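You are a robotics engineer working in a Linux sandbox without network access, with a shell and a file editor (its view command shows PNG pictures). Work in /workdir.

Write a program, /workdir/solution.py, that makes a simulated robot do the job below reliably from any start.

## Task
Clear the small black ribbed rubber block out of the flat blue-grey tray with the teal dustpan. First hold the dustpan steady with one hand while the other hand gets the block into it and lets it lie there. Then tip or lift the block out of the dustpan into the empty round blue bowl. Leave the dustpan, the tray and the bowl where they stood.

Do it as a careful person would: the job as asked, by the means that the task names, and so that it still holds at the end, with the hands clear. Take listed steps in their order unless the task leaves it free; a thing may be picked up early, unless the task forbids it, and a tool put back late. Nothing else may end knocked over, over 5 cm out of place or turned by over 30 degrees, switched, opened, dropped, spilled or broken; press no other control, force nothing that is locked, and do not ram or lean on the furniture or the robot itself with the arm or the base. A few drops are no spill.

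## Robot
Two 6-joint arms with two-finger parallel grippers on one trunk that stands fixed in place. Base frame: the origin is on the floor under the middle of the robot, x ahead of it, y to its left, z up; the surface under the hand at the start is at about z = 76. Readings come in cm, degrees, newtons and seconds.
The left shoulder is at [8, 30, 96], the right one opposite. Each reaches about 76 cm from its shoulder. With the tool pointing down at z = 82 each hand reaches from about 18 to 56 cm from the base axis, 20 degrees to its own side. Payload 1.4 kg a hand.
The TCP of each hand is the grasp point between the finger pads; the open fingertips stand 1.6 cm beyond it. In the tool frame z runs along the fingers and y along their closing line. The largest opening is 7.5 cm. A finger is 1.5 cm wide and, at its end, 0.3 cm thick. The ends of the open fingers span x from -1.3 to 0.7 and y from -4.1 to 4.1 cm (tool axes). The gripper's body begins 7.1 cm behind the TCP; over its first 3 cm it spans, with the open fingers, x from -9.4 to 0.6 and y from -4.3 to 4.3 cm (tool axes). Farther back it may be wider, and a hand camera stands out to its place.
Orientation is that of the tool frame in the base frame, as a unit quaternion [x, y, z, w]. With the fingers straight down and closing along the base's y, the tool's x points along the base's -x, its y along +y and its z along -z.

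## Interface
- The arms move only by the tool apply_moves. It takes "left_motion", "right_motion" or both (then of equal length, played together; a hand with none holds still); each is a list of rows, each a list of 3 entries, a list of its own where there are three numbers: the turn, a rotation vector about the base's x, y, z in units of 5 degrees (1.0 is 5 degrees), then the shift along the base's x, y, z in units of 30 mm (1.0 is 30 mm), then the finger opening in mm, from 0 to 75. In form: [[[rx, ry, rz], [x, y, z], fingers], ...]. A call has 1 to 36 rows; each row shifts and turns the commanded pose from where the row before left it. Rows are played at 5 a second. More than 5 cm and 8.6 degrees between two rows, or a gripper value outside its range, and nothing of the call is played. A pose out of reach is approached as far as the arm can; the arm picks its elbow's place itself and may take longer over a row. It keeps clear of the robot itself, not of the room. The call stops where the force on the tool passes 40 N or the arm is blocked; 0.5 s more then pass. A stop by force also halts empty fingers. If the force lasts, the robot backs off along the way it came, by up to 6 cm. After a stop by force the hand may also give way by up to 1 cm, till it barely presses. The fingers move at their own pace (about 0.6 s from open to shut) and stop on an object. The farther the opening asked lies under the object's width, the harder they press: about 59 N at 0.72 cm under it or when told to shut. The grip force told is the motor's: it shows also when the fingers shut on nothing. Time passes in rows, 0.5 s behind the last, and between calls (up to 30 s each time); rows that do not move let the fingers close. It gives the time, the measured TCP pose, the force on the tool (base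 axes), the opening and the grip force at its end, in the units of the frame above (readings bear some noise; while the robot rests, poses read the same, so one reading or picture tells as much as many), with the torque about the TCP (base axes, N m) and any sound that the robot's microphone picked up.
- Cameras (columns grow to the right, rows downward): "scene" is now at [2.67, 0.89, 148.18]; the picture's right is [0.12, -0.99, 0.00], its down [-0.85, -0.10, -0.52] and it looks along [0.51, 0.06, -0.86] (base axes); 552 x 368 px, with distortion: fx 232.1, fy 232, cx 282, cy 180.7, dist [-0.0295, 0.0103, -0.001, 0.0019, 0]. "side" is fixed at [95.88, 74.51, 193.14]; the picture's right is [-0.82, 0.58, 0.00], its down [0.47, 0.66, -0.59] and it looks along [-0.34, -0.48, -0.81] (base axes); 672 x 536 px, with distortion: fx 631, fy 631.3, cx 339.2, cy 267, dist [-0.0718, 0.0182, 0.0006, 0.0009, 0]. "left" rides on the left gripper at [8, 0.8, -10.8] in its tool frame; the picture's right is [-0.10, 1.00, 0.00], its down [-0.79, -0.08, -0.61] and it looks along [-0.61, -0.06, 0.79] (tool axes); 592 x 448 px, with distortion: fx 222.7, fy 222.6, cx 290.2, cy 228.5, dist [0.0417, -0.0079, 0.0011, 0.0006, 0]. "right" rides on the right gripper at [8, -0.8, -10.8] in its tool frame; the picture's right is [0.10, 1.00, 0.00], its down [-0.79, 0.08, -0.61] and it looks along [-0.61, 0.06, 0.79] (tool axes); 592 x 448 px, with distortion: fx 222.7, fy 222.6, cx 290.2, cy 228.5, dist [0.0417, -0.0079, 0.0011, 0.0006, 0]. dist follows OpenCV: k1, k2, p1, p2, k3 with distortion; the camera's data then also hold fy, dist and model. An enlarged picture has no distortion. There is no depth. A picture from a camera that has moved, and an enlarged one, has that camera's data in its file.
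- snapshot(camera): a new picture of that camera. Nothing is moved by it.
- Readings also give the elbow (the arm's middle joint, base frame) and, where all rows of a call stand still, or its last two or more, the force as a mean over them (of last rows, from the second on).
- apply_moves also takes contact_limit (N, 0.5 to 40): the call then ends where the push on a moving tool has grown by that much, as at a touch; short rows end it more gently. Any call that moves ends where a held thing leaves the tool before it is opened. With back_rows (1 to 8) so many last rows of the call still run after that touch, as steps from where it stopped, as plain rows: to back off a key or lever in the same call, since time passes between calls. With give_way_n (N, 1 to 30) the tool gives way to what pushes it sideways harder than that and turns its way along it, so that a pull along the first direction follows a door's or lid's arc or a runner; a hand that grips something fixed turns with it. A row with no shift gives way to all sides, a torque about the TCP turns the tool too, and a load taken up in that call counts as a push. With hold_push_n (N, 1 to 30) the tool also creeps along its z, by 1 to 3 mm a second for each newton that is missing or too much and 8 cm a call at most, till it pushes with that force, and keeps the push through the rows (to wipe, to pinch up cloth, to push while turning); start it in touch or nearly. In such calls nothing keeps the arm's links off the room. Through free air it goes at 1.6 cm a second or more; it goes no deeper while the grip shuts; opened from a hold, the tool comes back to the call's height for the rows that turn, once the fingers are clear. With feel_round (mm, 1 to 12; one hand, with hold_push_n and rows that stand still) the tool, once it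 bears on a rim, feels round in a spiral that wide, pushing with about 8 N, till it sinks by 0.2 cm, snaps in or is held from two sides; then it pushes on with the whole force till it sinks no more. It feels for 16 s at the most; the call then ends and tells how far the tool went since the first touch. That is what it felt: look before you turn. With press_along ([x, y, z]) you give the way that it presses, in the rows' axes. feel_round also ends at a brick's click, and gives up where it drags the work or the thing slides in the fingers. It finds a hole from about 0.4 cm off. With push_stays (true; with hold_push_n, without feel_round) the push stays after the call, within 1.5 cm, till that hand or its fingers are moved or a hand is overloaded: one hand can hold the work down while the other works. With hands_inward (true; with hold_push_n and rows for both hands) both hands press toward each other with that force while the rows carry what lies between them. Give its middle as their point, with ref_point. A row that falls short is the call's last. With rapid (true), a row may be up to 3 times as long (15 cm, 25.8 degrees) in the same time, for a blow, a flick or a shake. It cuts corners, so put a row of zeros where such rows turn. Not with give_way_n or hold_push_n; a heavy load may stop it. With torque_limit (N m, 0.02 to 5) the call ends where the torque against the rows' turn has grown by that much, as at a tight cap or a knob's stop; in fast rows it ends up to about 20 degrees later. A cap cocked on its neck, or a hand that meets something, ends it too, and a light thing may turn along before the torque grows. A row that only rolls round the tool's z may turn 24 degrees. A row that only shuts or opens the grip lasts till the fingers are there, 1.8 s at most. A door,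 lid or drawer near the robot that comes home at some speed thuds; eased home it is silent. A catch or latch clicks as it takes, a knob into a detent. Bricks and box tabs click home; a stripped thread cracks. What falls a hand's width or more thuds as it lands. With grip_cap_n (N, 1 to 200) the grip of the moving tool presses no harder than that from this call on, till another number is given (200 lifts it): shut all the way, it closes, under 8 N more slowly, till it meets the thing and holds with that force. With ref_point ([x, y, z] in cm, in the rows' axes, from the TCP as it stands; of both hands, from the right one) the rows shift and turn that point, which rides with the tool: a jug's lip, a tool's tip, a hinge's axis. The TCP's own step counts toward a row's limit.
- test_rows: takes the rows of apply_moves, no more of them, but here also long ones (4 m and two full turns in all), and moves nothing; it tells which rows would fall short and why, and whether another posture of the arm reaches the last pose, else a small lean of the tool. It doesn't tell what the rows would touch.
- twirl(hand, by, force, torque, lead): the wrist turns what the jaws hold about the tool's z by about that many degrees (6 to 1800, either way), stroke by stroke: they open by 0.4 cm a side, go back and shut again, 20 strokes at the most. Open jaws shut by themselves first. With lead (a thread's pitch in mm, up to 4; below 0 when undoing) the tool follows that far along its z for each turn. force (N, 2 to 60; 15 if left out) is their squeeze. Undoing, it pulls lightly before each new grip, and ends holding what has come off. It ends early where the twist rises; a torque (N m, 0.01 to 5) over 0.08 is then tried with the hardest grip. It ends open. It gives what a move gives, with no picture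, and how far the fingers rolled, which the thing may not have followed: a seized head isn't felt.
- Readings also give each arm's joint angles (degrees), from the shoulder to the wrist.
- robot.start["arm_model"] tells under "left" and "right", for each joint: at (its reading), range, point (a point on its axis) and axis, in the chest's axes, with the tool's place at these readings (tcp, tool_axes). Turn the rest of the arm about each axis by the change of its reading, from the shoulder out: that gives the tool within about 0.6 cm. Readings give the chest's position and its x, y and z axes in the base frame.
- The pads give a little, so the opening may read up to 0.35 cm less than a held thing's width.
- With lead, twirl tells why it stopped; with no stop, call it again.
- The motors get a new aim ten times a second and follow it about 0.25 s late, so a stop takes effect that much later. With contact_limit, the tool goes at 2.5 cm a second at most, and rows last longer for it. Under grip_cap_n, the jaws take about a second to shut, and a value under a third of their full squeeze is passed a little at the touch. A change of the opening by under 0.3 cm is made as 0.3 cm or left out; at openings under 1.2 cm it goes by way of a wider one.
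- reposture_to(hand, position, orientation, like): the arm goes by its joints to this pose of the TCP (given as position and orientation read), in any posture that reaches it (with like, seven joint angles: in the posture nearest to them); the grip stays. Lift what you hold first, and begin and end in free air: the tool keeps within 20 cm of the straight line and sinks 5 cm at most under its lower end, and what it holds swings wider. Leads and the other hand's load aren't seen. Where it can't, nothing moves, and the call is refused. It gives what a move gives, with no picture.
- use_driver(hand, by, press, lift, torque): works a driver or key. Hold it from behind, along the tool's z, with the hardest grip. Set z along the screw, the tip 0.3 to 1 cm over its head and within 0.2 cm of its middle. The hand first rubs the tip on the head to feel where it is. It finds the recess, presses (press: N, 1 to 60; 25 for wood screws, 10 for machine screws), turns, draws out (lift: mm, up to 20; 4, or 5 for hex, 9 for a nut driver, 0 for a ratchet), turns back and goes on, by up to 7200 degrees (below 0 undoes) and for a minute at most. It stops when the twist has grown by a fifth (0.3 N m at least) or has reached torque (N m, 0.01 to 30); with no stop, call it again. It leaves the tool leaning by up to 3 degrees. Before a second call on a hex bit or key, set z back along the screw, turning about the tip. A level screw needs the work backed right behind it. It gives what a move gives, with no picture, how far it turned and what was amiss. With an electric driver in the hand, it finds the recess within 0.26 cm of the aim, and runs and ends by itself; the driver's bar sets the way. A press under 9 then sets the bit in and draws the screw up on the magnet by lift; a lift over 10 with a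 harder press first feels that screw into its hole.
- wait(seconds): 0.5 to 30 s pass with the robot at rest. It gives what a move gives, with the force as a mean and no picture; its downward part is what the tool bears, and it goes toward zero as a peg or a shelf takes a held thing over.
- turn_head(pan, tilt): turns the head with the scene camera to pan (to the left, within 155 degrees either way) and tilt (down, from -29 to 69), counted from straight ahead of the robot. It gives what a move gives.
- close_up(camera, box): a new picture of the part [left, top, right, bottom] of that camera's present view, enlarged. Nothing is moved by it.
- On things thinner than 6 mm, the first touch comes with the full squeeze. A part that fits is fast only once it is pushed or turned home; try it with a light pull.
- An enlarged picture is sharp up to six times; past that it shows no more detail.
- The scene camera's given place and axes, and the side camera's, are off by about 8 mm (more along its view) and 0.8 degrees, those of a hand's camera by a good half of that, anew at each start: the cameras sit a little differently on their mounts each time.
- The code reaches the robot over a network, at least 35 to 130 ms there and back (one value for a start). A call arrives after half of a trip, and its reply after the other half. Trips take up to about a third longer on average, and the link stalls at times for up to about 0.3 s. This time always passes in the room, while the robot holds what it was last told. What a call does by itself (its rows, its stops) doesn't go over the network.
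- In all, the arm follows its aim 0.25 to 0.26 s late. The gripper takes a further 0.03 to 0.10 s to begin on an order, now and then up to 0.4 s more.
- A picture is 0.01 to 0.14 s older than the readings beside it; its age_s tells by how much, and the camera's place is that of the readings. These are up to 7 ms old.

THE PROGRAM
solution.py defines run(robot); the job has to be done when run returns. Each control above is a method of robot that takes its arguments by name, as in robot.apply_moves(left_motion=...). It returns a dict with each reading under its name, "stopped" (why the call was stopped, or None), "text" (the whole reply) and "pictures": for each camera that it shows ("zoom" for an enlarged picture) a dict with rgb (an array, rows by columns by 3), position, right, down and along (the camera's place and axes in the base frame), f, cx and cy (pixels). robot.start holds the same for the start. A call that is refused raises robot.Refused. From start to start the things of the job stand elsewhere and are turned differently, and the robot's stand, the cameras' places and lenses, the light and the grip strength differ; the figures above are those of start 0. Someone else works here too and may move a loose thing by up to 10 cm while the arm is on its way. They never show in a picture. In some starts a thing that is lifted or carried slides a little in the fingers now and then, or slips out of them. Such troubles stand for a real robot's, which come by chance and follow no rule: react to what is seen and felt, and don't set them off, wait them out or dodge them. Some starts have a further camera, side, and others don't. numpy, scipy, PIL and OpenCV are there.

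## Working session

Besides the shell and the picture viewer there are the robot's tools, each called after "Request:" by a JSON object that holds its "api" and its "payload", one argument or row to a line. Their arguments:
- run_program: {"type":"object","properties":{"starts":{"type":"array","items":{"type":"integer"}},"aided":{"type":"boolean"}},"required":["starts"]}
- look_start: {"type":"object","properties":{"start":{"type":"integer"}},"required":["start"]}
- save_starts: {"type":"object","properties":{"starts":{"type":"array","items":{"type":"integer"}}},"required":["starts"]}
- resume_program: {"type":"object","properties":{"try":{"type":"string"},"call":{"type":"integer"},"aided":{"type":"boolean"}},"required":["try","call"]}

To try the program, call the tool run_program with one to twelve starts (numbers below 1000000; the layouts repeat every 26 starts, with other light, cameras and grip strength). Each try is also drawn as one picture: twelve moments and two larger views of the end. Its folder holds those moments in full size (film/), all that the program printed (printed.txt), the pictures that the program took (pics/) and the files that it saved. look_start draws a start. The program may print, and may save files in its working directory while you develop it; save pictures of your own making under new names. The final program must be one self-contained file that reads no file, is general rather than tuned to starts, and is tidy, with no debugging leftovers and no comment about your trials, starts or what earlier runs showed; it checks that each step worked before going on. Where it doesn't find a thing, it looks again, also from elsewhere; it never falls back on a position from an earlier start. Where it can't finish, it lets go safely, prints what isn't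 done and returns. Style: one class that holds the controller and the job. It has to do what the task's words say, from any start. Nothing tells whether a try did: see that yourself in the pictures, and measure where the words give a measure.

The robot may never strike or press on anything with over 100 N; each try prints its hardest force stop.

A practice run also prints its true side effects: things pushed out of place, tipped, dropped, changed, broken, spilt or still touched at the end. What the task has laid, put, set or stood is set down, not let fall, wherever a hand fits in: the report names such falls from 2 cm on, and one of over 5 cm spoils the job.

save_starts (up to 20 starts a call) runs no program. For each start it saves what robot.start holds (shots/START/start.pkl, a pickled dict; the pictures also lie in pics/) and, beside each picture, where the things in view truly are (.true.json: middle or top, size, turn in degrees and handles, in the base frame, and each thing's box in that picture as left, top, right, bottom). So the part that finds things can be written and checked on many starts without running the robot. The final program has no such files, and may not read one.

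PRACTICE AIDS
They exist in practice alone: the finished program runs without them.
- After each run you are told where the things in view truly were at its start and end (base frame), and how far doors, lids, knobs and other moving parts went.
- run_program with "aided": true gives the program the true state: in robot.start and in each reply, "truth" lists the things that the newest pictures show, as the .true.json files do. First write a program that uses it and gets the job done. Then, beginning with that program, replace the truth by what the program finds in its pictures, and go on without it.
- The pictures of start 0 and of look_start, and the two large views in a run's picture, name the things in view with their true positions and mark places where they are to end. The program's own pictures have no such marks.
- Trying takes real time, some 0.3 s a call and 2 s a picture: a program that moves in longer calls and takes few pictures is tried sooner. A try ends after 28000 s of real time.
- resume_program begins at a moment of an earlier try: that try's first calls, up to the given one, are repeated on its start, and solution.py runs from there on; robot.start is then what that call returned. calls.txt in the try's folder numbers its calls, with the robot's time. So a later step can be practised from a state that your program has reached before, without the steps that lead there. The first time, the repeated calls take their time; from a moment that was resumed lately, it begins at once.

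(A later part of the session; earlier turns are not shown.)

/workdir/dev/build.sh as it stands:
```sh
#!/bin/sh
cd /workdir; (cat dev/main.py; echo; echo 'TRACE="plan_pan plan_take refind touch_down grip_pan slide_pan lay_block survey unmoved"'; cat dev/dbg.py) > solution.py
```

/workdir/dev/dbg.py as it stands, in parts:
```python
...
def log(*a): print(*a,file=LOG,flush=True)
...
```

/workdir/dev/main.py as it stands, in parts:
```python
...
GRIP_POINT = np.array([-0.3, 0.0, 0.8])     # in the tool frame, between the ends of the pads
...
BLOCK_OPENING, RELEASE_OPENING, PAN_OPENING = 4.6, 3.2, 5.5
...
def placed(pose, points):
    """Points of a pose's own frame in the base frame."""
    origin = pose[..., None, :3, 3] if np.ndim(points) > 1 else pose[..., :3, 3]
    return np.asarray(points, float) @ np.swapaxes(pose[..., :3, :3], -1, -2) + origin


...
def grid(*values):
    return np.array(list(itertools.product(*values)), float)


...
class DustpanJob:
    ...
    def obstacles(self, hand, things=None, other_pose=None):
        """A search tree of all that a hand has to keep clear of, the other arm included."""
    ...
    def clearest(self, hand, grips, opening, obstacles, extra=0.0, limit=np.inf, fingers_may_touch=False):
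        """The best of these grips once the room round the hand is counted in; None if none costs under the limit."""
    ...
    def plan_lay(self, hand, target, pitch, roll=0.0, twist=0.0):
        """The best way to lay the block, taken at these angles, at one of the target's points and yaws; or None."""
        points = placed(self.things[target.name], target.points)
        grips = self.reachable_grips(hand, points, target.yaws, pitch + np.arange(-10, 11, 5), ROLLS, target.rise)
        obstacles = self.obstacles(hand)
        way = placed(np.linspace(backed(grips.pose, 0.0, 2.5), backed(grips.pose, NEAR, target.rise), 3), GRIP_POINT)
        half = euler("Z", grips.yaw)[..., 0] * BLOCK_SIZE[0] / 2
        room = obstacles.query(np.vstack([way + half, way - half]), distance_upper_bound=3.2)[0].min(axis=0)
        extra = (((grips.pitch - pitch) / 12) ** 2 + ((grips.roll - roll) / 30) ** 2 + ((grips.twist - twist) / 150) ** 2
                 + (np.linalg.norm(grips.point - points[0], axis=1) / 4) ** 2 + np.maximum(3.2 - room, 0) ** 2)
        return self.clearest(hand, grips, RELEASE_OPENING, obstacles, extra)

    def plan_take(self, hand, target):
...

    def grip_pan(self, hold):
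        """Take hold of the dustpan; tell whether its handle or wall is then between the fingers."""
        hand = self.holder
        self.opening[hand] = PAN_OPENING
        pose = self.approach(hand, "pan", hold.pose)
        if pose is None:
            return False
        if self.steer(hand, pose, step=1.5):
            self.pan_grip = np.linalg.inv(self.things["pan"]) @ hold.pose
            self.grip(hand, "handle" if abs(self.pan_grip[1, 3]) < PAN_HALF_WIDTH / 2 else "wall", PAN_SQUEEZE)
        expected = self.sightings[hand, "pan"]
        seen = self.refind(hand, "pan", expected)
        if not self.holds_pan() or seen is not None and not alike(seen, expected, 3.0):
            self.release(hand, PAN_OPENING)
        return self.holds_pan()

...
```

View /tmp/o.png

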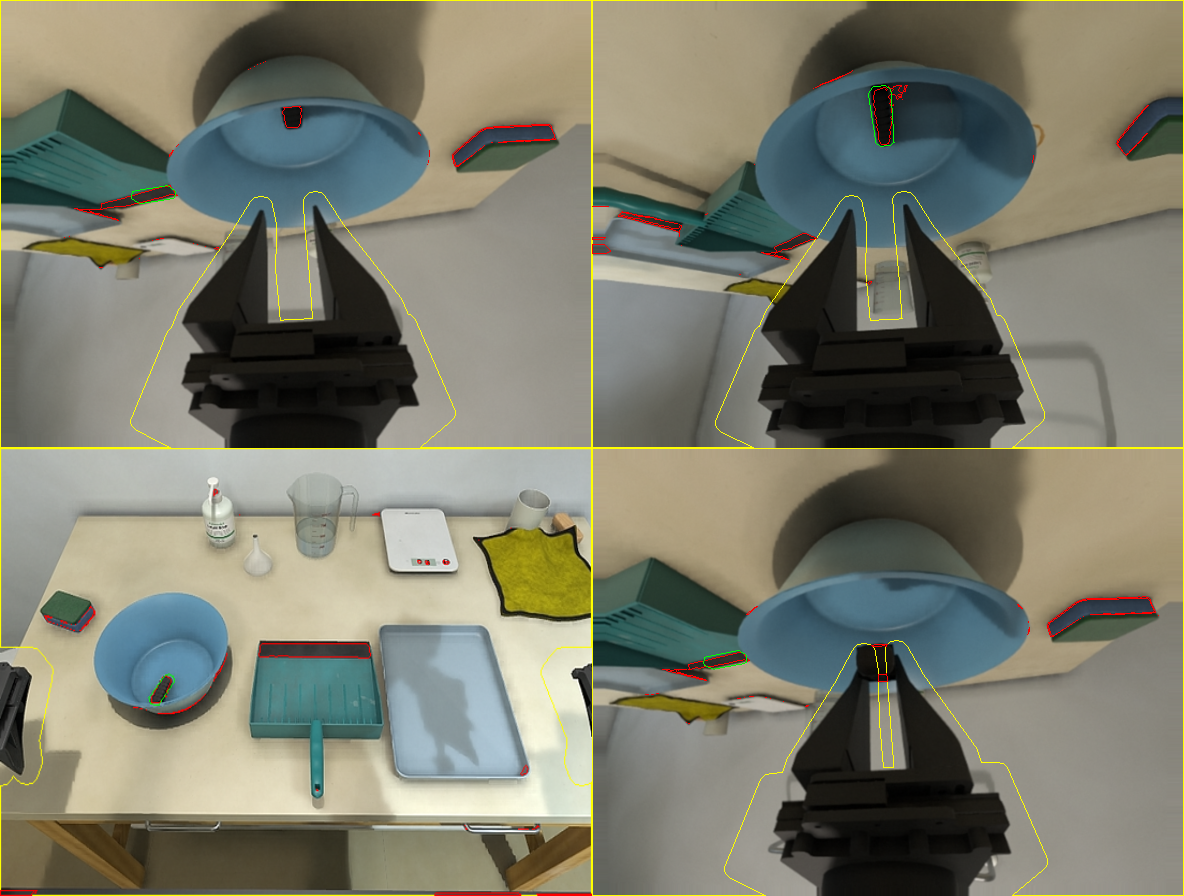

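```bash
cd /workdir; python - <<'E'
p='dev/main.py'; s=open(p).read()
def rep(a,b,n=1):
    global s
    assert s.count(a)==n,(a,s.count(a)); s=s.replace(a,b)
rep('''        obstacles = self.obstacles(hand)
        options = []
        for opening, cost in ((BLOCK_OPENING, 0.0), (RELEASE_OPENING + 0.2, 1.5)):
            grip = self.clearest(hand, grips, opening, obstacles, extra + cost)
''','''        obstacles = self.obstacles(hand)
        rims = cKDTree(np.vstack([placed(self.things[name], points)[:, :2] for name, points in self.edges.items()]))
        options = []
        for opening, cost in ((BLOCK_OPENING, 0.0), (RELEASE_OPENING + 0.2, 1.5)):
            closing_line = placed(grips.pose, GRIP_POINT + grid([0], np.linspace(-0.5, 0.5, 9) * opening, [0]))
            free = rims.query(closing_line[..., :2], distance_upper_bound=1.0)[0].min(axis=-1) > 0.45
            grip = self.clearest(hand, grips, opening, obstacles, np.where(free, extra + cost, np.inf))
''')
rep('pitch + np.arange(-10, 11, 5)','pitch + np.arange(-15, 16, 5)')
rep('((grips.pitch - pitch) / 12) ** 2','((grips.pitch - pitch) / 13) ** 2')
open(p,'w').write(s)
E
python dev/t.py $(seq 0 12) > /tmp/a.txt & python dev/t.py $(seq 13 25) > /tmp/b.txt; wait; cat /tmp/a.txt /tmp/b.txt | sed 's/^\([0-9]*\) ([^)]*)/\1/'
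```

```text
0 [-6.8  4. ] [ 6. -5.] 120 (c2.9 [49, -25] y-90 p10 r0 t-87) 4.6 (c2.1 [51, -4] y300 p10 r8 t-82) (c4.1 [51, -4] y-60 p-25 r4 t-23) 4.6 (c2.7 [54, 27] y0 p-25 r4 t3) 8.7/12.5s
1 [0. 0.] [ 6. -5.] 120 (c3.1 [44, -25] y-90 p10 r0 t-87) 4.6 (c2.3 [53, -8] y300 p10 r8 t-77) (c6.5 [53, -8] y-60 p-30 r8 t-22) 4.6 (c2.9 [52, 29] y330 p-25 r4 t-28) 5.9/10.6s
2 [-6.8  6. ] [ 6.  -2.5] 120 (c1.9 [49, -30] y-90 p10 r0 t-81) 4.6 (c1.1 [51, -4] y290 p10 r4 t-92) (c4.0 [51, -4] y-70 p-20 r12 t-33) 4.6 (c1.9 [53, 24] y330 p-10 r4 t-21) 7.2/10.8s
3 [-10.2   6. ] [ 3.  -2.5] 20 (c2.4 [54, -30] y-90 p-10 r0 t-89) 4.6 (c1.9 [50, -4] y20 p-10 r16 t-7) (c3.9 [50, -4] y20 p-10 r-16 t56) 4.6 (c1.2 [55, 23] y60 p-5 r-8 t65) 5.4/7.4s
4 [-6.8  4. ] [ 6. -5.] 120 (c2.9 [49, -25] y-90 p10 r0 t-87) 4.6 (c2.1 [51, -4] y300 p10 r8 t-82) (c4.1 [51, -4] y-60 p-25 r4 t-23) 4.6 (c2.7 [54, 28] y345 p-25 r0 t-12) 6.9/11.1s
5 [-6.8  4. ] [ 6. -5.] 120 (c2.9 [49, -25] y-90 p10 r0 t-87) 4.6 (c2.1 [51, -4] y300 p10 r8 t-82) (c3.5 [51, -4] y-60 p-25 r4 t-23) 4.6 (c3.2 [47, 30] y0 p-20 r4 t0) 8.7/12.3s
6 [-11.5   2. ] [4.5 2.5] 100 (c2.3 [54, -30] y-90 p20 r0 t-78) 4.6 (c1.0 [50, -4] y280 p20 r0 t-101) (c3.3 [50, -4] y-80 p-20 r8 t-42) 4.6 (c1.8 [53, 26] y315 p-10 r4 t-38) 4.2/7.4s
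7 [-6.8  4. ] [ 6. -5.] 120 (c2.9 [49, -25] y-90 p10 r0 t-87) 4.6 (c2.1 [51, -4] y300 p10 r8 t-82) (c3.5 [51, -4] y-60 p-25 r4 t-23) 4.6 (c3.2 [51, 29] y345 p-25 r0 t-13) 6.8/10.8s
8 [-11.4   4. ] [ 3.  -2.5] 20 (c4.9 [59, -25] y90 p-20 r-8 t87) 4.6 (c3.9 [54, -2] y20 p-20 r20 t-12) (c5.7 [54, -2] y20 p-25 r-8 t54) 4.6 (c2.8 [53, 28] y15 p-25 r-4 t17) 2.2/5.2s
9 [-6.8  6. ] [ 6.  -2.5] 120 (c1.9 [49, -30] y-90 p10 r0 t-80) 4.6 (c1.1 [51, -4] y290 p10 r4 t-92) (c4.0 [51, -4] y-70 p-20 r12 t-33) 4.6 (c1.9 [51, 24] y315 p-10 r4 t-35) 7.7/11.1s
10 [-10.6   2. ] [ 6.  -2.5] 120 (c2.9 [54, -25] y-90 p10 r0 t-87) 4.6 (c2.1 [53, -4] y290 p10 r8 t-92) (c3.9 [53, -4] y-70 p-25 r8 t-34) 4.6 (c3.3 [49, 28] y345 p-20 r4 t-12) 4.0/7.0s
11 [-10.2   0. ] [ 4.5 -2.5] 120 (c2.9 [49, -30] y-90 p10 r0 t-81) 4.6 (c2.2 [52, -4] y300 p10 r8 t-81) (c3.9 [52, -4] y-60 p-25 r4 t-23) 4.6 (c3.3 [50, 30] y345 p-20 r0 t-15) 4.4/7.8s
12 [-12.2   4. ] [3.  2.5] 100 (c1.7 [54, -30] y-90 p10 r0 t-81) 4.6 (c0.9 [48, -2] y290 p15 r0 t-95) (c2.2 [48, -2] y-70 p-15 r4 t-32) 4.6 (c1.1 [51, 27] y345 p-5 r0 t-10) 4.0/6.5s
13 [0. 0.] [ 4.5 -5. ] 100 (c4.1 [44, -20] y-90 p0 r0 t-99) 4.6 (c3.3 [52, -3] y290 p5 r8 t-95) (c3.6 [52, -3] y-70 p-25 r4 t-34) 4.6 (c3.3 [46, 37] y345 p-20 r0 t-25) 4.7/8.2s
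14 [-6.8  6. ] [ 6.  -2.5] 120 (c1.9 [49, -30] y-90 p10 r0 t-81) 4.6 (c1.1 [51, -4] y290 p10 r4 t-92) (c4.3 [51, -4] y-70 p-25 r8 t-33) 4.6 (c2.7 [59, 28] y330 p-25 r0 t-27) 8.1/12.1s
15 [-6.8  0. ] [ 6. -5.] 120 (c2.4 [49, -25] y-90 p10 r0 t-87) 4.6 (c1.6 [51, -8] y300 p10 r4 t-77) (c5.0 [51, -8] y-60 p-30 r4 t-20) 4.6 (c2.8 [52, 27] y330 p-25 r0 t-26) 5.8/10.1s
16 [-6.8  6. ] [ 6.  -2.5] 120 (c1.9 [49, -30] y-90 p10 r0 t-81) 4.6 (c1.1 [51, -4] y290 p10 r4 t-92) (c3.7 [51, -4] y-70 p-25 r8 t-33) 4.6 (c3.2 [49, 24] y330 p-25 r4 t-22) 8.2/12.2s
17 [0. 0.] [ 6. -5.] 120 (c3.0 [44, -25] y-90 p10 r0 t-87) 4.6 (c2.3 [53, -8] y300 p10 r8 t-77) (c6.5 [53, -8] y-60 p-30 r8 t-22) 4.6 (c2.9 [47, 25] y0 p-25 r4 t7) 3.9/8.1s
18 [-6.8  6. ] [ 6.  -2.5] 120 (c1.9 [49, -30] y-90 p10 r0 t-81) 4.6 (c1.1 [51, -4] y290 p10 r4 t-92) (c4.3 [51, -4] y-70 p-25 r8 t-33) 4.6 (c2.7 [58, 25] y315 p-25 r0 t-39) 7.3/10.6s
19 [-6.8  4. ] [ 6. -5.] 120 (c2.9 [49, -25] y-90 p10 r0 t-87) 4.6 (c2.1 [51, -4] y300 p10 r8 t-82) (c3.5 [51, -4] y-60 p-25 r4 t-23) 4.6 (c3.3 [47, 34] y345 p-20 r0 t-20) 9.0/13.1s
20 [-6.8  4. ] [ 6. -5.] 120 (c2.9 [49, -25] y-90 p10 r0 t-87) 4.6 (c2.1 [51, -4] y300 p10 r8 t-82) (c3.5 [51, -4] y-60 p-25 r4 t-23) 4.6 (c3.2 [48, 31] y0 p-20 r0 t-1) 9.1/12.7s
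21 [-13.   2.] [3.  2.5] 100 (c2.1 [54, -30] y-90 p10 r0 t-81) 4.6 (c1.2 [47, -4] y280 p15 r-8 t-103) (c2.5 [47, -4] y-80 p-15 r4 t-40) 4.6 (c1.1 [50, 26] y330 p-5 r0 t-24) 5.2/8.2s
22 [-10.2   4. ] [ 3.  -2.5] 20 (c2.2 [54, -30] y-90 p-10 r0 t-89) 4.6 (c1.7 [50, -6] y20 p-10 r16 t-5) (c5.6 [50, -6] y20 p-20 r-12 t60) 4.6 (c3.0 [55, 20] y30 p-20 r-12 t41) 3.4/6.4s
23 [-6.8  4. ] [ 6. -5.] 120 (c2.9 [49, -25] y-90 p10 r0 t-87) 4.6 (c2.1 [51, -4] y300 p10 r8 t-82) (c4.0 [51, -4] y-60 p-25 r4 t-23) 4.6 (c2.7 [60, 29] y345 p-25 r0 t-14) 8.7/12.5s
24 [-13.8   4. ] [6. 0.] 160 (c1.2 [54, -30] y-90 p-5 r0 t-87) 4.6 (c0.6 [49, -1] y330 p-5 r8 t-60) (c2.3 [49, -1] y-30 p-20 r0 t6) 4.6 (c1.8 [54, 30] y15 p-10 r-4 t13) 1.0/3.8s
25 [-10.2   6. ] [3.  2.5] 100 (c2.7 [54, -30] y-90 p20 r0 t-78) 4.6 (c1.4 [50, 0] y280 p20 r0 t-105) (c3.9 [50, 0] y-80 p-20 r0 t-46) 4.6 (c2.9 [61, 24] y345 p-25 r0 t-9) 2.8/6.7s
```

```bash
cd /workdir; python - <<'E'
p='dev/main.py'; s=open(p).read()
s=s.replace('pitch + np.arange(-15, 16, 5)','pitch + np.arange(-10, 11, 5)').replace('((grips.pitch - pitch) / 13) ** 2','((grips.pitch - pitch) / 12) ** 2')
open(p,'w').write(s)
import glob,re,numpy as np
for f in sorted(glob.glob('runs/*/log.txt')):
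    last={}; held=False; t=0; lt={}
    for l in open(f):
        m=re.match(r'    #\d+ t([\d.]+)',l)
        if m: t=float(m[1])
        m=re.match(r'  TRUE (\w+) \[(.*?)\] (\S+) (\S+)',l)
        if m:
            n=m[1]; c=np.array(eval(m[2])); y=float(m[3])
            if n in last and n!='block' and np.linalg.norm(c[:2]-last[n][0][:2])>3 and abs(c[2]-last[n][0][2])<0.15 and c[2]<81 and (n!='pan' or not held):
                print(f.split('/')[1],n,last[n][0],c,'seen at',t)
            last[n]=(c,y)
        if 'grip_pan' in l and 'True' in l: held=True
        if 'things' in l: held=False
E
awk 'length>120{print FILENAME":"FNR": "length}' dev/main.py; python -m pyflakes dev/main.py 2>&1 | head
```

```text
008_start2 pan [52.2 -8.  79.2] [45.  -6.9 79.3] seen at 26.2
010_start2 pan [45.2 -1.7 79.2] [51.9 -6.  79.2] seen at 161.9
012_start3 bowl [53.4 23.6 80.6] [59.7 24.1 80.6] seen at 108.2
013_start17 bowl [50.6 25.  80.6] [56.5 20.2 80.6] seen at 14.5
014_start21 pan [57.2 -8.  79.2] [62.6 -4.8 79.2] seen at 18.7
014_start21 bowl [49.9 26.3 80.6] [47.2 29.3 80.6] seen at 45.9
015_start12 pan [57.2 -8.  79.2] [61.8 -5.8 79.2] seen at 20.6
015_start5 bowl [50.6 29.8 80.6] [55.7 28.2 80.6] seen at 77.2
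015_start7 bowl [53.  26.6 80.6] [46.7 27.5 80.6] seen at 80.1
017_start17 pan [47.2 -3.  79.2] [53.  -1.6 79.2] seen at 18.6
017_start20 pan [52.2 -3.  79.2] [48.6  1.6 79.2] seen at 23.6
019_start4 bowl [56.8 26.7 80.6] [48.5 25.7 80.6] seen at 16.3
019_start7 pan [52.2 -3.  79.2] [57.9 -1.5 79.2] seen at 19.4
019_start7 pan [58.4 -1.4 79.2] [61.5 -0.6 79.2] seen at 24.5
020_start3 bowl [53.4 23.6 80.6] [60.5 19.1 80.6] seen at 16.2
021_start0 bowl [57.6 27.7 80.6] [66.2 28.8 80.6] seen at 18.8
dev/main.py:203: 121
dev/main.py:340: 121
dev/main.py:348: 121
dev/main.py:409: 121
dev/main.py:506: 122
dev/main.py:608: 124
dev/main.py:663: 126
dev/main.py:681: 124
dev/main.py:809: 122
python3.13: No module named pyflakes
```

```bash
cd /workdir; sed -n 5,50p runs/019_start7/log.txt | cut -c1-175; for r in 017_start17 017_start20 015_start12 014_start21; do echo == $r; sed -n 8,30p runs/$r/log.txt | grep -v "fit \|survey\|things\|picture" | cut -c1-150; done
```

```text
    #1 t1.4 l n4 d[0.0, 0.0, 6.0]  -> [39.5, 30.1, 93.95] off[-0.2, 0.0, -0.6] F[0.2, 0.0, -1.1] w7.49/0.1 
    #2 t3.4 l n7 d[-11.7, 9.9, 1.4]  -> [27.89, 40.04, 95.82] off[-0.1, 0.0, -0.2] F[4.9, 0.2, 2.0] w7.49/0.1 
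    #3 t4.7 r n4 d[0.0, 0.0, 6.0]  -> [39.63, -30.31, 93.74] off[-0.1, 0.0, -0.7] F[-2.4, -0.4, -1.7] w7.49/0.1 
    #4 t6.5 r n6 d[-11.8, -9.7, 1.5]  -> [28.13, -39.95, 96.02] off[0.1, 0.0, 0.0] F[4.7, -0.2, 1.1] w7.49/0.1 
    #6 picture scene
    #7 picture scene
  things {'pan': '[54.2, -2.9, 76.0]@[-1, 0, 0]', 'bowl': '[55.0, 27.2, 76.0]@[90, 0, 0]', 'tray': '[56.3, -29.2, 76.0]@[179, 0, 0]', 'block': '[50.4, -25.0, 76.0]@[88, 0, 0]'
survey(left (pan bowl tray block)) = None [0.1s]
plan_pan() = (G(c2.3 [42.2, -2.7, 80.8] y-1 p-15 r4) [-7.4, 4.0, 0.0] [3.0, -5.0, 1.3] 20) [5.8s]
    #8 t18.3 l n20 d[11.6, -43.3, -6.8]  -> [39.71, -3.21, 89.6] off[0.1, 0.1, 0.4] F[4.8, -5.9, 2.6] w5.5/0.0 
    #9 picture left
      fit pan ([52.6, -2.9, 75.9]@[-2, 0, 0] 0.99)
refind(left pan [54.2, -2.9, 76.0]@[-1, 0, 0]) = [52.6, -2.9, 75.9]@[-2, 0, 0] [0.1s]
    #10 t19.4 l n2 d[-0.7, 0.4, -3.7]  -> [38.95, -3.12, 85.67] off[0.1, -0.2, 0.2] F[0.7, 0.3, 0.5] w5.5/0.1 
  TRUE pan [57.9, -1.5, 79.2] -4.0 0 [76.0, 82.4]
  TRUE pan [58.4, -1.4, 79.2] -5.0 0 [76.0, 82.4]
    #11 picture left
      fit pan ([58.3, -1.8, 75.8]@[-7, 1, 0] 1.00)
refind(left pan [52.6, -2.9, 75.9]@[-2, 0, 0]) = [58.3, -1.8, 75.8]@[-7, 1, 0] [0.1s]
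grip_pan(G(c2.3 [42.2, -2.7, 80.8] y-1 p-15 r4)) = False [0.3s]
    #12 t24.5 l n22 d[-10.9, 42.9, 10.5]  -> [28.28, 39.9, 96.47] off[0.3, -0.1, 0.5] F[1.7, 0.1, 1.9] w5.5/0.0 
  TRUE pan [61.5, -0.6, 79.2] -5.0 0 [76.0, 82.4]
    #13 picture scene
  things {'pan': '[63.8, -0.6, 76.0]@[-5, 0, 0]', 'bowl': '[55.0, 27.2, 76.0]@[90, 0, 0]', 'tray': '[56.3, -29.2, 76.0]@[179, 0, 0]', 'block': '[50.4, -25.0, 76.0]@[88, 0, 0]'
survey(left (pan bowl tray block)) = None [0.1s]
plan_pan() = (G(c1.6 [51.8, 0.5, 80.8] y-5 p-30 r0) [-13.8, 2.0, 0.0] [3.0, -2.5, 1.3] 20) [1.1s]
    #14 t30.2 l n19 d[19.2, -39.0, -7.7]  -> [47.05, 0.89, 88.71] off[-0.1, -0.1, 0.4] F[3.1, -2.7, 1.6] w5.5/0.1 
    #15 picture left
      fit pan ([61.7, -0.6, 75.7]@[-6, 1, 0] 0.99)
refind(left pan [63.8, -0.6, 76.0]@[-5, 0, 0]) = [61.7, -0.6, 75.7]@[-6, 1, 0] [0.1s]
    #16 t31.4 l n2 d[-0.1, -0.0, -3.5]  -> [47.24, 0.67, 85.37] off[0.2, -0.3, 0.6] F[-1.7, 2.6, 1.7] w5.5/0.0 
    #17 picture left
      fit pan ([61.7, -0.7, 75.6]@[-6, 1, 1] 0.99)
refind(left pan [61.7, -0.6, 75.7]@[-6, 1, 0]) = [61.7, -0.7, 75.6]@[-6, 1, 1] [0.1s]
    #18 t32.9 l n4 d[1.9, -0.1, -4.2]  -> [48.6, 1.01, 80.73] off[-0.4, 0.2, 0.1] F[-5.7, 3.5, 0.5] w5.5/0.1 
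    #19 t33.6 l n1 d[0.6, -0.5, 0.4]  -> [49.5, 0.32, 81.51] off[-0.1, -0.0, 0.5] F[-7.1, 5.3, -0.4] w5.5/0.1 
    #20 t34.4 l n1 d[-0.3, 0.2, -0.3]  -> [49.42, 0.35, 81.32] off[0.2, -0.2, 0.6] F[-1.6, 1.1, 1.3] w5.5/0.0 
    #21 t37.4 l n3 d[0.0, 0.0, 0.0] {'grip_cap_n': 25} -> [49.36, 0.38, 81.22] off[0.1, -0.2, 0.5] F[2.0, -1.9, 1.9] w2.21/20.7 
    #22 picture left
      fit pan ([61.9, -0.8, 75.6]@[-6, 1, 1] 0.98)
refind(left pan [61.7, -0.7, 75.6]@[-6, 1, 1]) = [61.9, -0.8, 75.6]@[-6, 1, 1] [0.1s]
grip_pan(G(c1.6 [51.8, 0.5, 80.8] y-5 p-30 r0)) = True [0.4s]
    #23 picture scene
      fit bowl ([46.0, 24.1, 76.0]@[90, 0, 0] 0.00)
      fit tray ([56.3, -29.2, 76.0]@[179, 0, 0] 0.96)
unmoved((bowl tray)) = True [0.1s]
== 017_start17
    #4 t6.4 r n6 d[-11.8, -9.7, 1.5]  -> [28.12, -39.98, 95.99] off[0.1, 0.0, -0.0] F[5.2, -0.3, 1.7] w7.49/0.0 
plan_pan() = (G(c3.0 [33.6, -1.6, 80.8] y0 p-10 r8) [0.0, 0.0, 0.0] [6.0, -5.0, 1.3] 120) [4.8s]
    #8 t17.3 l n19 d[3.8, -42.8, -6.6]  -> [31.69, -2.74, 89.74] off[-0.1, 0.1, 0.4] F[0.6, -0.5, 0.9] w5.51/0.1 
refind(left pan [45.7, -1.6, 76.0]@[0, 0, 0]) = [47.1, -3.3, 76.1]@[2, 0, -1] [0.2s]
    #10 t18.6 l n3 d[2.2, -1.7, -3.7]  -> [33.91, -4.31, 85.97] off[-0.1, 0.2, 0.3] F[-6.0, 7.0, -0.7] w5.51/0.0 
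  TRUE pan [53.0, -1.6, 79.2] -5.0 0 [76.0, 82.4]
  TRUE pan [53.6, -1.5, 79.2] -5.0 0 [76.0, 82.4]
refind(left pan [47.1, -3.3, 76.1]@[2, 0, -1]) = [53.0, -1.3, 76.0]@[-1, 0, -1] [0.2s]
grip_pan(G(c3.0 [33.6, -1.6, 80.8] y0 p-10 r8)) = False [0.4s]
    #12 t23.7 l n21 d[-6.0, 44.5, 10.3]  -> [28.35, 40.17, 96.03] off[0.4, 0.2, 0.0] F[6.9, 1.3, 2.6] w5.51/0.0 
  TRUE pan [55.1, -1.2, 79.2] -5.0 0 [76.0, 82.4]
plan_pan() = (G(c1.6 [41.3, 1.2, 80.8] y-5 p-30 r0) [0.0, 0.0, 0.0] [4.5, -5.0, 1.3] 0) [2.0s]
== 017_start20
    #4 t7.0 r n7 d[-11.8, -9.9, 1.6]  -> [28.08, -40.03, 95.8] off[0.1, -0.0, -0.2] F[4.3, 0.0, 0.5] w7.51/0.0 
plan_pan() = (G(c1.7 [41.4, -2.1, 80.8] y1 p-25 r0) [-3.4, 6.0, 0.0] [3.0, -2.5, 1.3] 20) [9.3s]
    #8 t22.4 l n19 d[9.4, -42.2, -7.3]  -> [37.34, -2.06, 88.81] off[-0.1, 0.1, 0.1] F[-4.0, 6.9, -1.7] w5.51/0.1 
refind(left pan [53.5, -1.9, 76.0]@[1, 0, 0]) = [52.2, -3.5, 76.1]@[3, 0, -2] [0.2s]
    #10 t23.6 l n2 d[0.3, -1.7, -3.3]  -> [38.08, -3.91, 86.05] off[0.4, -0.1, 0.6] F[-1.5, 3.2, 1.3] w5.51/0.0 
  TRUE pan [48.6, 1.6, 79.2] 0.0 0 [76.0, 82.4]
refind(left pan [52.2, -3.5, 76.1]@[3, 0, -2]) = [47.9, 0.9, 75.9]@[2, 0, -3] [0.2s]
grip_pan(G(c1.7 [41.4, -2.1, 80.8] y1 p-25 r0)) = False [0.4s]
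    #12 t29.0 l n22 d[-9.7, 43.8, 10.6]  -> [28.15, 40.09, 96.18] off[0.1, 0.1, 0.2] F[-2.7, -1.6, -0.6] w5.51/0.1 
plan_pan() = (G(c1.7 [37.6, 2.5, 80.8] y1 p-25 r0) [0.0, 0.0, 0.0] [3.0, -2.5, 1.3] 20) [1.3s]
    #14 t34.5 l n16 d[5.6, -37.6, -7.3]  -> [33.38, 2.73, 88.95] off[-0.2, 0.3, 0.3] F[-3.3, 5.8, -0.8] w5.51/0.0 
== 015_start12
    #4 t7.0 r n7 d[-11.8, -9.9, 1.6]  -> [28.08, -39.95, 95.95] off[0.1, 0.0, -0.0] F[4.4, -1.9, 1.1] w7.52/0.1 
plan_pan() = (G(c3.4 [43.8, -9.4, 80.8] y0 p-15 r-12) [-8.7, 2.0, 0.0] [6.0, 2.5, 1.3] 100) [5.3s]
    #8 t19.1 l n22 d[13.2, -47.6, -6.9]  -> [41.07, -7.38, 89.38] off[-0.2, 0.2, 0.3] F[-6.1, 6.4, -2.6] w5.52/0.0 
refind(left pan [55.8, -9.3, 76.0]@[0, 0, 0]) = [56.9, -8.0, 76.0]@[-1, 0, 0] [0.1s]
    #10 t20.6 l n3 d[2.2, 0.8, -3.6]  -> [43.3, -6.95, 86.08] off[-0.1, -0.1, 0.6] F[-1.9, 1.1, -0.1] w5.52/0.1 
  TRUE pan [61.8, -5.8, 79.2] -1.0 0 [76.0, 82.4]
refind(left pan [56.9, -8.0, 76.0]@[-1, 0, 0]) = [61.8, -5.6, 75.9]@[-1, 0, 0] [0.1s]
grip_pan(G(c3.4 [43.8, -9.4, 80.8] y0 p-15 r-12)) = False [0.3s]
    #12 t25.9 l n22 d[-15.4, 46.8, 10.5]  -> [28.2, 40.05, 95.8] off[0.2, 0.1, -0.2] F[4.5, 1.7, 1.5] w5.52/0.0 
plan_pan() = (G(c2.7 [48.2, -7.0, 80.8] y-1 p-20 r-12) [-11.6, 6.0, 0.0] [3.0, 0.0, 1.3] 20) [2.4s]
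    #14 t33.3 l n21 d[16.9, -45.2, -7.2]  -> [44.68, -5.11, 89.12] off[-0.2, 0.1, 0.3] F[-8.5, 8.8, -2.3] w5.52/0.0 
== 014_start21
    #4 t7.0 r n6 d[-11.8, -9.7, 1.6]  -> [27.86, -40.13, 96.0] off[-0.1, -0.1, 0.0] F[5.2, -1.4, 1.2] w7.5/0.2 
plan_pan() = (G(c5.7 [46.1, -8.8, 80.8] y-0 p-10 r-24) [-13.4, 6.0, 0.0] [3.0, -2.5, 1.3] 20) [3.3s]
    #8 t17.4 l n21 d[16.3, -45.3, -7.3]  -> [44.21, -4.91, 88.92] off[-0.1, 0.3, 0.2] F[-8.9, 7.0, -0.6] w5.5/0.1 
refind(left pan [58.2, -8.9, 76.0]@[0, 0, 0]) = [57.8, -8.6, 76.3]@[-2, -1, 0] [0.1s]
    #10 t18.7 l n2 d[0.3, -1.0, -3.2]  -> [44.87, -5.96, 86.11] off[0.3, 0.3, 0.6] F[0.5, -1.0, 1.4] w5.5/0.1 
  TRUE pan [62.6, -4.8, 79.2] 1.0 0 [76.0, 82.4]
  TRUE pan [64.3, -3.8, 79.2] 1.0 0 [76.0, 82.4]
refind(left pan [57.8, -8.6, 76.3]@[-2, -1, 0]) = [64.9, -4.9, 76.3]@[-1, -1, 0] [0.2s]
grip_pan(G(c5.7 [46.1, -8.8, 80.8] y-0 p-10 r-24)) = False [0.3s]
    #12 t24.0 l n22 d[-16.6, 46.2, 10.5]  -> [28.26, 39.92, 95.9] off[0.3, -0.1, -0.1] F[4.3, -0.5, 1.8] w5.5/0.0 
plan_pan() = (G(c9.3 [65.8, 7.7, 77.8] y1 p-45 r0) [-20.8, 4.0, 0.0] [3.0, -2.5, 1.3] 140) [2.2s]
    #14 t32.1 l n23 d[31.4, -32.4, -12.2]  -> [59.01, 7.89, 83.96] off[-0.4, 0.3, 0.1] F[-2.3, 1.7, 1.2] w5.5/0.1 
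```

```bash
cd /workdir; for r in 012_start3 015_start5 015_start7 019_start4 020_start3 021_start0 013_start17; do echo == $r; n=$(grep -n "TRUE bowl" runs/$r/log.txt | sed -n 2p | cut -d: -f1); grep "TRUE bowl" runs/$r/log.txt | head -1; sed -n "$((n-9)),$((n+4))p" runs/$r/log.txt | grep -v "fit \|survey\|things\|picture\|TRUE block" | cut -c1-130; done
```

```text
== 012_start3
  TRUE bowl [53.4, 23.6, 80.6] -95.0 0 [76.0, 85.3]
    #56 t94.0 r n16 d[-21.6, -30.9, 9.1]  -> [28.48, -39.92, 96.01] off[0.5, 0.1, 0.0] F[4.9, -0.9, 1.8] w3.2/0.1 
    #57 t95.4 l n3 d[0.0, 0.0, 0.0]  -> [31.81, -3.46, 82.3] off[0.1, 0.7, -0.5] F[0.1, -0.1, -0.9] w5.51/0.1 
    #58 t97.2 l n6 d[-2.7, 1.5, 7.4]  -> [29.02, -2.24, 89.55] off[-0.0, 0.4, -0.7] F[2.4, -2.6, -2.4] w5.51/0.0 
    #59 t101.4 l n18 d[-1.1, 42.7, 5.8]  -> [28.18, 40.32, 95.94] off[0.2, 0.3, -0.1] F[3.9, 0.3, 1.1] w5.51/0.0 
plan_take(left (bowl . . 13.00)) = (G(c4.1 [51.6, -7.7, 77.3] y21 p-10 r-20) 4.60) [1.0s]
    #61 t108.2 l n22 d[20.9, -45.6, -10.6]  -> [49.21, -5.11, 85.69] off[0.3, 0.5, 0.3] F[-13.1, 7.9, -1.5] w4.62/0.1 
  TRUE bowl [59.7, 24.1, 80.6] -96.0 0 [76.0, 85.3]
refind(left block [51.6, -7.7, 76.0]@[21, 0, 0]) = [49.9, -9.9, 76.0]@[15, 0, 0] [0.5s]
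    #63 t110.0 l n3 d[-1.1, -3.2, -3.1]  -> [48.23, -8.58, 82.75] off[0.5, 0.2, 0.4] F[-11.7, 9.9, 0.4] w4.62/0.0 
== 015_start5
  TRUE bowl [50.6, 29.8, 80.6] -4.0 0 [76.0, 85.3]
    #49 t64.2 r n20 d[-22.8, -32.7, 9.2]  -> [28.16, -40.05, 96.44] off[0.2, -0.0, 0.4] F[2.7, 0.4, 2.8] w3.23/0.0 
    #50 t65.6 l n3 d[0.0, 0.0, 0.0]  -> [32.7, 0.8, 81.17] off[0.1, -0.4, -0.0] F[1.8, -1.0, -0.6] w5.47/0.1 
    #51 t67.3 l n6 d[-1.1, -1.1, 8.4]  -> [31.47, 0.37, 88.74] off[-0.1, 0.3, -0.8] F[0.2, 0.6, -3.0] w5.47/0.1 
    #52 t71.3 l n17 d[-3.5, 39.9, 6.5]  -> [28.28, 40.21, 96.01] off[0.3, 0.2, 0.0] F[6.7, 2.8, 2.0] w5.47/0.0 
plan_take(left (bowl . . 13.00)) = (G(c4.0 [51.0, -6.1, 77.3] y301 p-25 r8) 4.60) [1.0s]
    #54 t77.2 l n21 d[20.1, -43.2, -10.9]  -> [47.72, -3.06, 85.39] off[-0.3, 0.1, 0.3] F[-2.3, 2.3, 0.9] w4.59/0.1 
  TRUE bowl [55.7, 28.2, 80.6] -4.0 0 [76.0, 85.3]
refind(left block [51.0, -6.1, 76.0]@[121, 0, 0]) = [51.0, -5.3, 75.7]@[120, 0, 0] [0.1s]
    #56 t78.3 l n2 d[1.3, -0.3, -3.3]  -> [48.95, -3.36, 82.13] off[-0.4, 0.1, 0.3] F[-4.5, 2.7, 0.6] w4.59/0.1 
== 015_start7
  TRUE bowl [53.0, 26.6, 80.6] 171.0 0 [76.0, 85.3]
    #55 t67.0 r n16 d[-18.5, -30.9, 9.2]  -> [28.15, -39.76, 95.91] off[0.1, 0.2, -0.1] F[4.7, -0.7, 1.4] w3.19/0.0 
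    #56 t68.4 l n3 d[0.0, 0.0, 0.0]  -> [32.27, 0.83, 81.27] off[0.1, -0.4, -0.1] F[1.1, -1.3, -0.4] w5.5/0.0 
    #57 t70.1 l n6 d[-1.9, -0.7, 8.1]  -> [30.13, 0.8, 88.75] off[-0.2, 0.3, -0.8] F[0.7, 1.3, -2.4] w5.5/0.0 
    #58 t74.1 l n17 d[-2.3, 39.5, 6.5]  -> [28.17, 39.9, 96.03] off[0.2, -0.1, 0.0] F[0.8, -0.6, -0.7] w5.5/0.0 
plan_take(left (bowl . . 13.00)) = (G(c3.6 [49.6, -5.5, 77.3] y27 p-10 r-12) 4.60) [1.1s]
    #60 t80.1 l n21 d[19.2, -44.7, -10.3]  -> [46.98, -4.68, 85.95] off[-0.2, 0.0, 0.2] F[-6.5, 5.2, 0.6] w4.58/0.0 
  TRUE bowl [46.7, 27.5, 80.6] 172.0 0 [76.0, 85.3]
refind(left block [49.6, -5.5, 76.0]@[27, 0, 0]) = [48.3, -6.0, 76.2]@[27, 0, 0] [0.2s]
    #62 t81.3 l n2 d[-0.4, -0.9, -2.9]  -> [46.87, -5.74, 83.51] off[0.1, -0.1, 0.7] F[-1.6, 1.7, 1.2] w4.58/0.0 
== 019_start4
  TRUE bowl [56.8, 26.7, 80.6] -163.0 0 [76.0, 85.3]
    #2 t3.4 l n7 d[-11.8, 10.1, 1.5]  -> [28.15, 39.84, 95.9] off[0.1, -0.2, -0.1] F[3.2, 0.1, 1.1] w7.5/0.1 
    #3 t4.8 r n4 d[0.0, 0.0, 6.0]  -> [39.69, -30.4, 93.86] off[-0.1, -0.1, -0.6] F[-0.6, -0.9, -2.5] w7.5/0.0 
    #4 t6.6 r n6 d[-11.8, -9.7, 1.6]  -> [27.91, -40.17, 95.99] off[-0.1, -0.2, -0.0] F[3.3, -0.2, 1.0] w7.5/0.0 
plan_pan() = (G(c1.7 [38.9, -1.8, 80.8] y0 p-30 r0) [0.0, 0.0, 0.0] [3.0, -2.5, 1.3] 20) [3.8s]
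    #8 t16.3 l n18 d[6.2, -41.8, -7.7]  -> [34.14, -1.64, 88.41] off[-0.1, 0.1, 0.1] F[0.2, -2.5, 0.8] w5.49/0.1 
  TRUE bowl [48.5, 25.7, 80.6] -163.0 0 [76.0, 85.3]
refind(left pan [50.9, -1.8, 76.0]@[0, 0, 0]) = [52.1, -3.2, 75.7]@[0, 1, -1] [0.1s]
    #10 t17.8 l n3 d[3.1, -1.6, -3.3]  -> [37.1, -3.3, 85.29] off[-0.2, 0.1, 0.3] F[-4.9, 7.0, -0.7] w5.49/0.0 
== 020_start3
  TRUE bowl [53.4, 23.6, 80.6] -95.0 0 [76.0, 85.3]
    #2 t3.4 l n7 d[-11.9, 9.9, 1.5]  -> [28.06, 40.05, 96.06] off[0.1, 0.0, 0.1] F[4.2, 1.1, 1.3] w7.49/0.1 
    #3 t4.8 r n4 d[0.0, 0.0, 6.0]  -> [39.54, -29.89, 93.73] off[-0.3, 0.1, -0.7] F[-4.8, 0.0, -3.3] w7.49/0.1 
    #4 t6.8 r n7 d[-11.8, -10.0, 1.5]  -> [28.04, -39.91, 95.8] off[0.0, 0.1, -0.2] F[4.4, -1.0, 2.4] w7.49/0.1 
plan_pan() = (G(c2.3 [46.6, -7.7, 80.8] y-0 p-20 r-12) [-11.0, 0.0, 0.0] [3.0, 2.5, 1.3] 100) [3.0s]
    #8 t16.2 l n21 d[15.3, -46.0, -7.2]  -> [43.09, -5.67, 89.27] off[-0.2, 0.3, 0.4] F[-6.1, 6.1, -1.1] w5.51/0.0 
  TRUE bowl [60.5, 19.1, 80.6] -95.0 0 [76.0, 85.3]
refind(left pan [58.7, -7.8, 76.0]@[0, 0, 0]) = [56.1, -10.7, 77.6]@[-5, -3, -2] [0.2s]
grip_pan(G(c2.3 [46.6, -7.7, 80.8] y-0 p-20 r-12)) = False [0.2s]
== 021_start0
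  TRUE bowl [57.6, 27.7, 80.6] 148.0 0 [76.0, 85.3]
    #2 t3.5 l n7 d[-11.7, 9.9, 1.4]  -> [28.0, 39.84, 95.81] off[0.0, -0.2, -0.2] F[4.5, 0.3, 2.0] w7.49/0.0 
    #3 t4.9 r n4 d[0.0, 0.0, 6.0]  -> [39.16, -30.27, 93.88] off[-0.2, -0.0, -0.6] F[-1.8, -1.0, -3.3] w7.49/0.1 
    #4 t6.7 r n6 d[-11.4, -9.7, 1.5]  -> [28.11, -40.04, 95.96] off[0.1, -0.0, -0.0] F[3.9, -1.4, 1.8] w7.49/0.1 
plan_pan() = (G(c1.7 [38.9, -3.2, 80.8] y-1 p-30 r0) [0.0, 4.0, 0.0] [3.0, -2.5, 1.3] 20) [6.2s]
    #8 t18.8 l n19 d[6.2, -43.1, -7.7]  -> [33.99, -2.83, 88.43] off[-0.2, 0.3, 0.1] F[-0.1, 0.4, 0.2] w5.5/0.2 
  TRUE bowl [66.2, 28.8, 80.6] 150.0 0 [76.0, 85.3]
refind(left pan [50.9, -3.4, 76.0]@[-1, 0, 0]) = [52.9, -3.2, 76.0]@[-2, 0, 1] [0.1s]
    #10 t20.2 l n3 d[3.8, 0.0, -2.7]  -> [37.77, -2.76, 85.94] off[-0.2, 0.3, 0.3] F[-4.8, 4.2, 0.3] w5.5/0.1 
== 013_start17
  TRUE bowl [50.6, 25.0, 80.6] 177.0 0 [76.0, 85.3]
    #2 t3.2 l n6 d[-11.8, 9.7, 1.5]  -> [28.09, 40.06, 95.91] off[0.1, 0.1, -0.1] F[5.7, 1.1, 2.5] w7.49/0.0 
    #3 t4.5 r n4 d[0.0, 0.0, 6.0]  -> [39.48, -30.28, 93.91] off[-0.3, -0.0, -0.6] F[-1.3, 0.5, -3.1] w7.49/0.0 
    #4 t6.3 r n6 d[-11.8, -9.7, 1.5]  -> [28.16, -40.0, 95.99] off[0.2, 0.0, -0.0] F[6.1, -0.5, 2.6] w7.49/0.0 
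plan_pan() = (G(c3.1 [33.7, -1.7, 80.8] y0 p-10 r8) [0.0, 0.0, 0.0] [6.0, -5.0, 1.3] 120) [2.0s]
    #8 t14.5 l n19 d[3.9, -42.9, -6.6]  -> [31.76, -2.69, 89.69] off[-0.1, 0.2, 0.3] F[-5.4, 7.7, -1.1] w5.51/0.1 
  TRUE bowl [56.5, 20.2, 80.6] 177.0 0 [76.0, 85.3]
refind(left pan [45.8, -1.6, 76.0]@[0, 0, 0]) = [47.0, -3.2, 76.2]@[2, 0, 0] [0.1s]
    #10 t16.0 l n3 d[2.0, -1.7, -3.5]  -> [33.76, -4.59, 86.17] off[-0.2, 0.0, 0.3] F[-0.7, -0.7, 0.7] w5.51/0.0 
```

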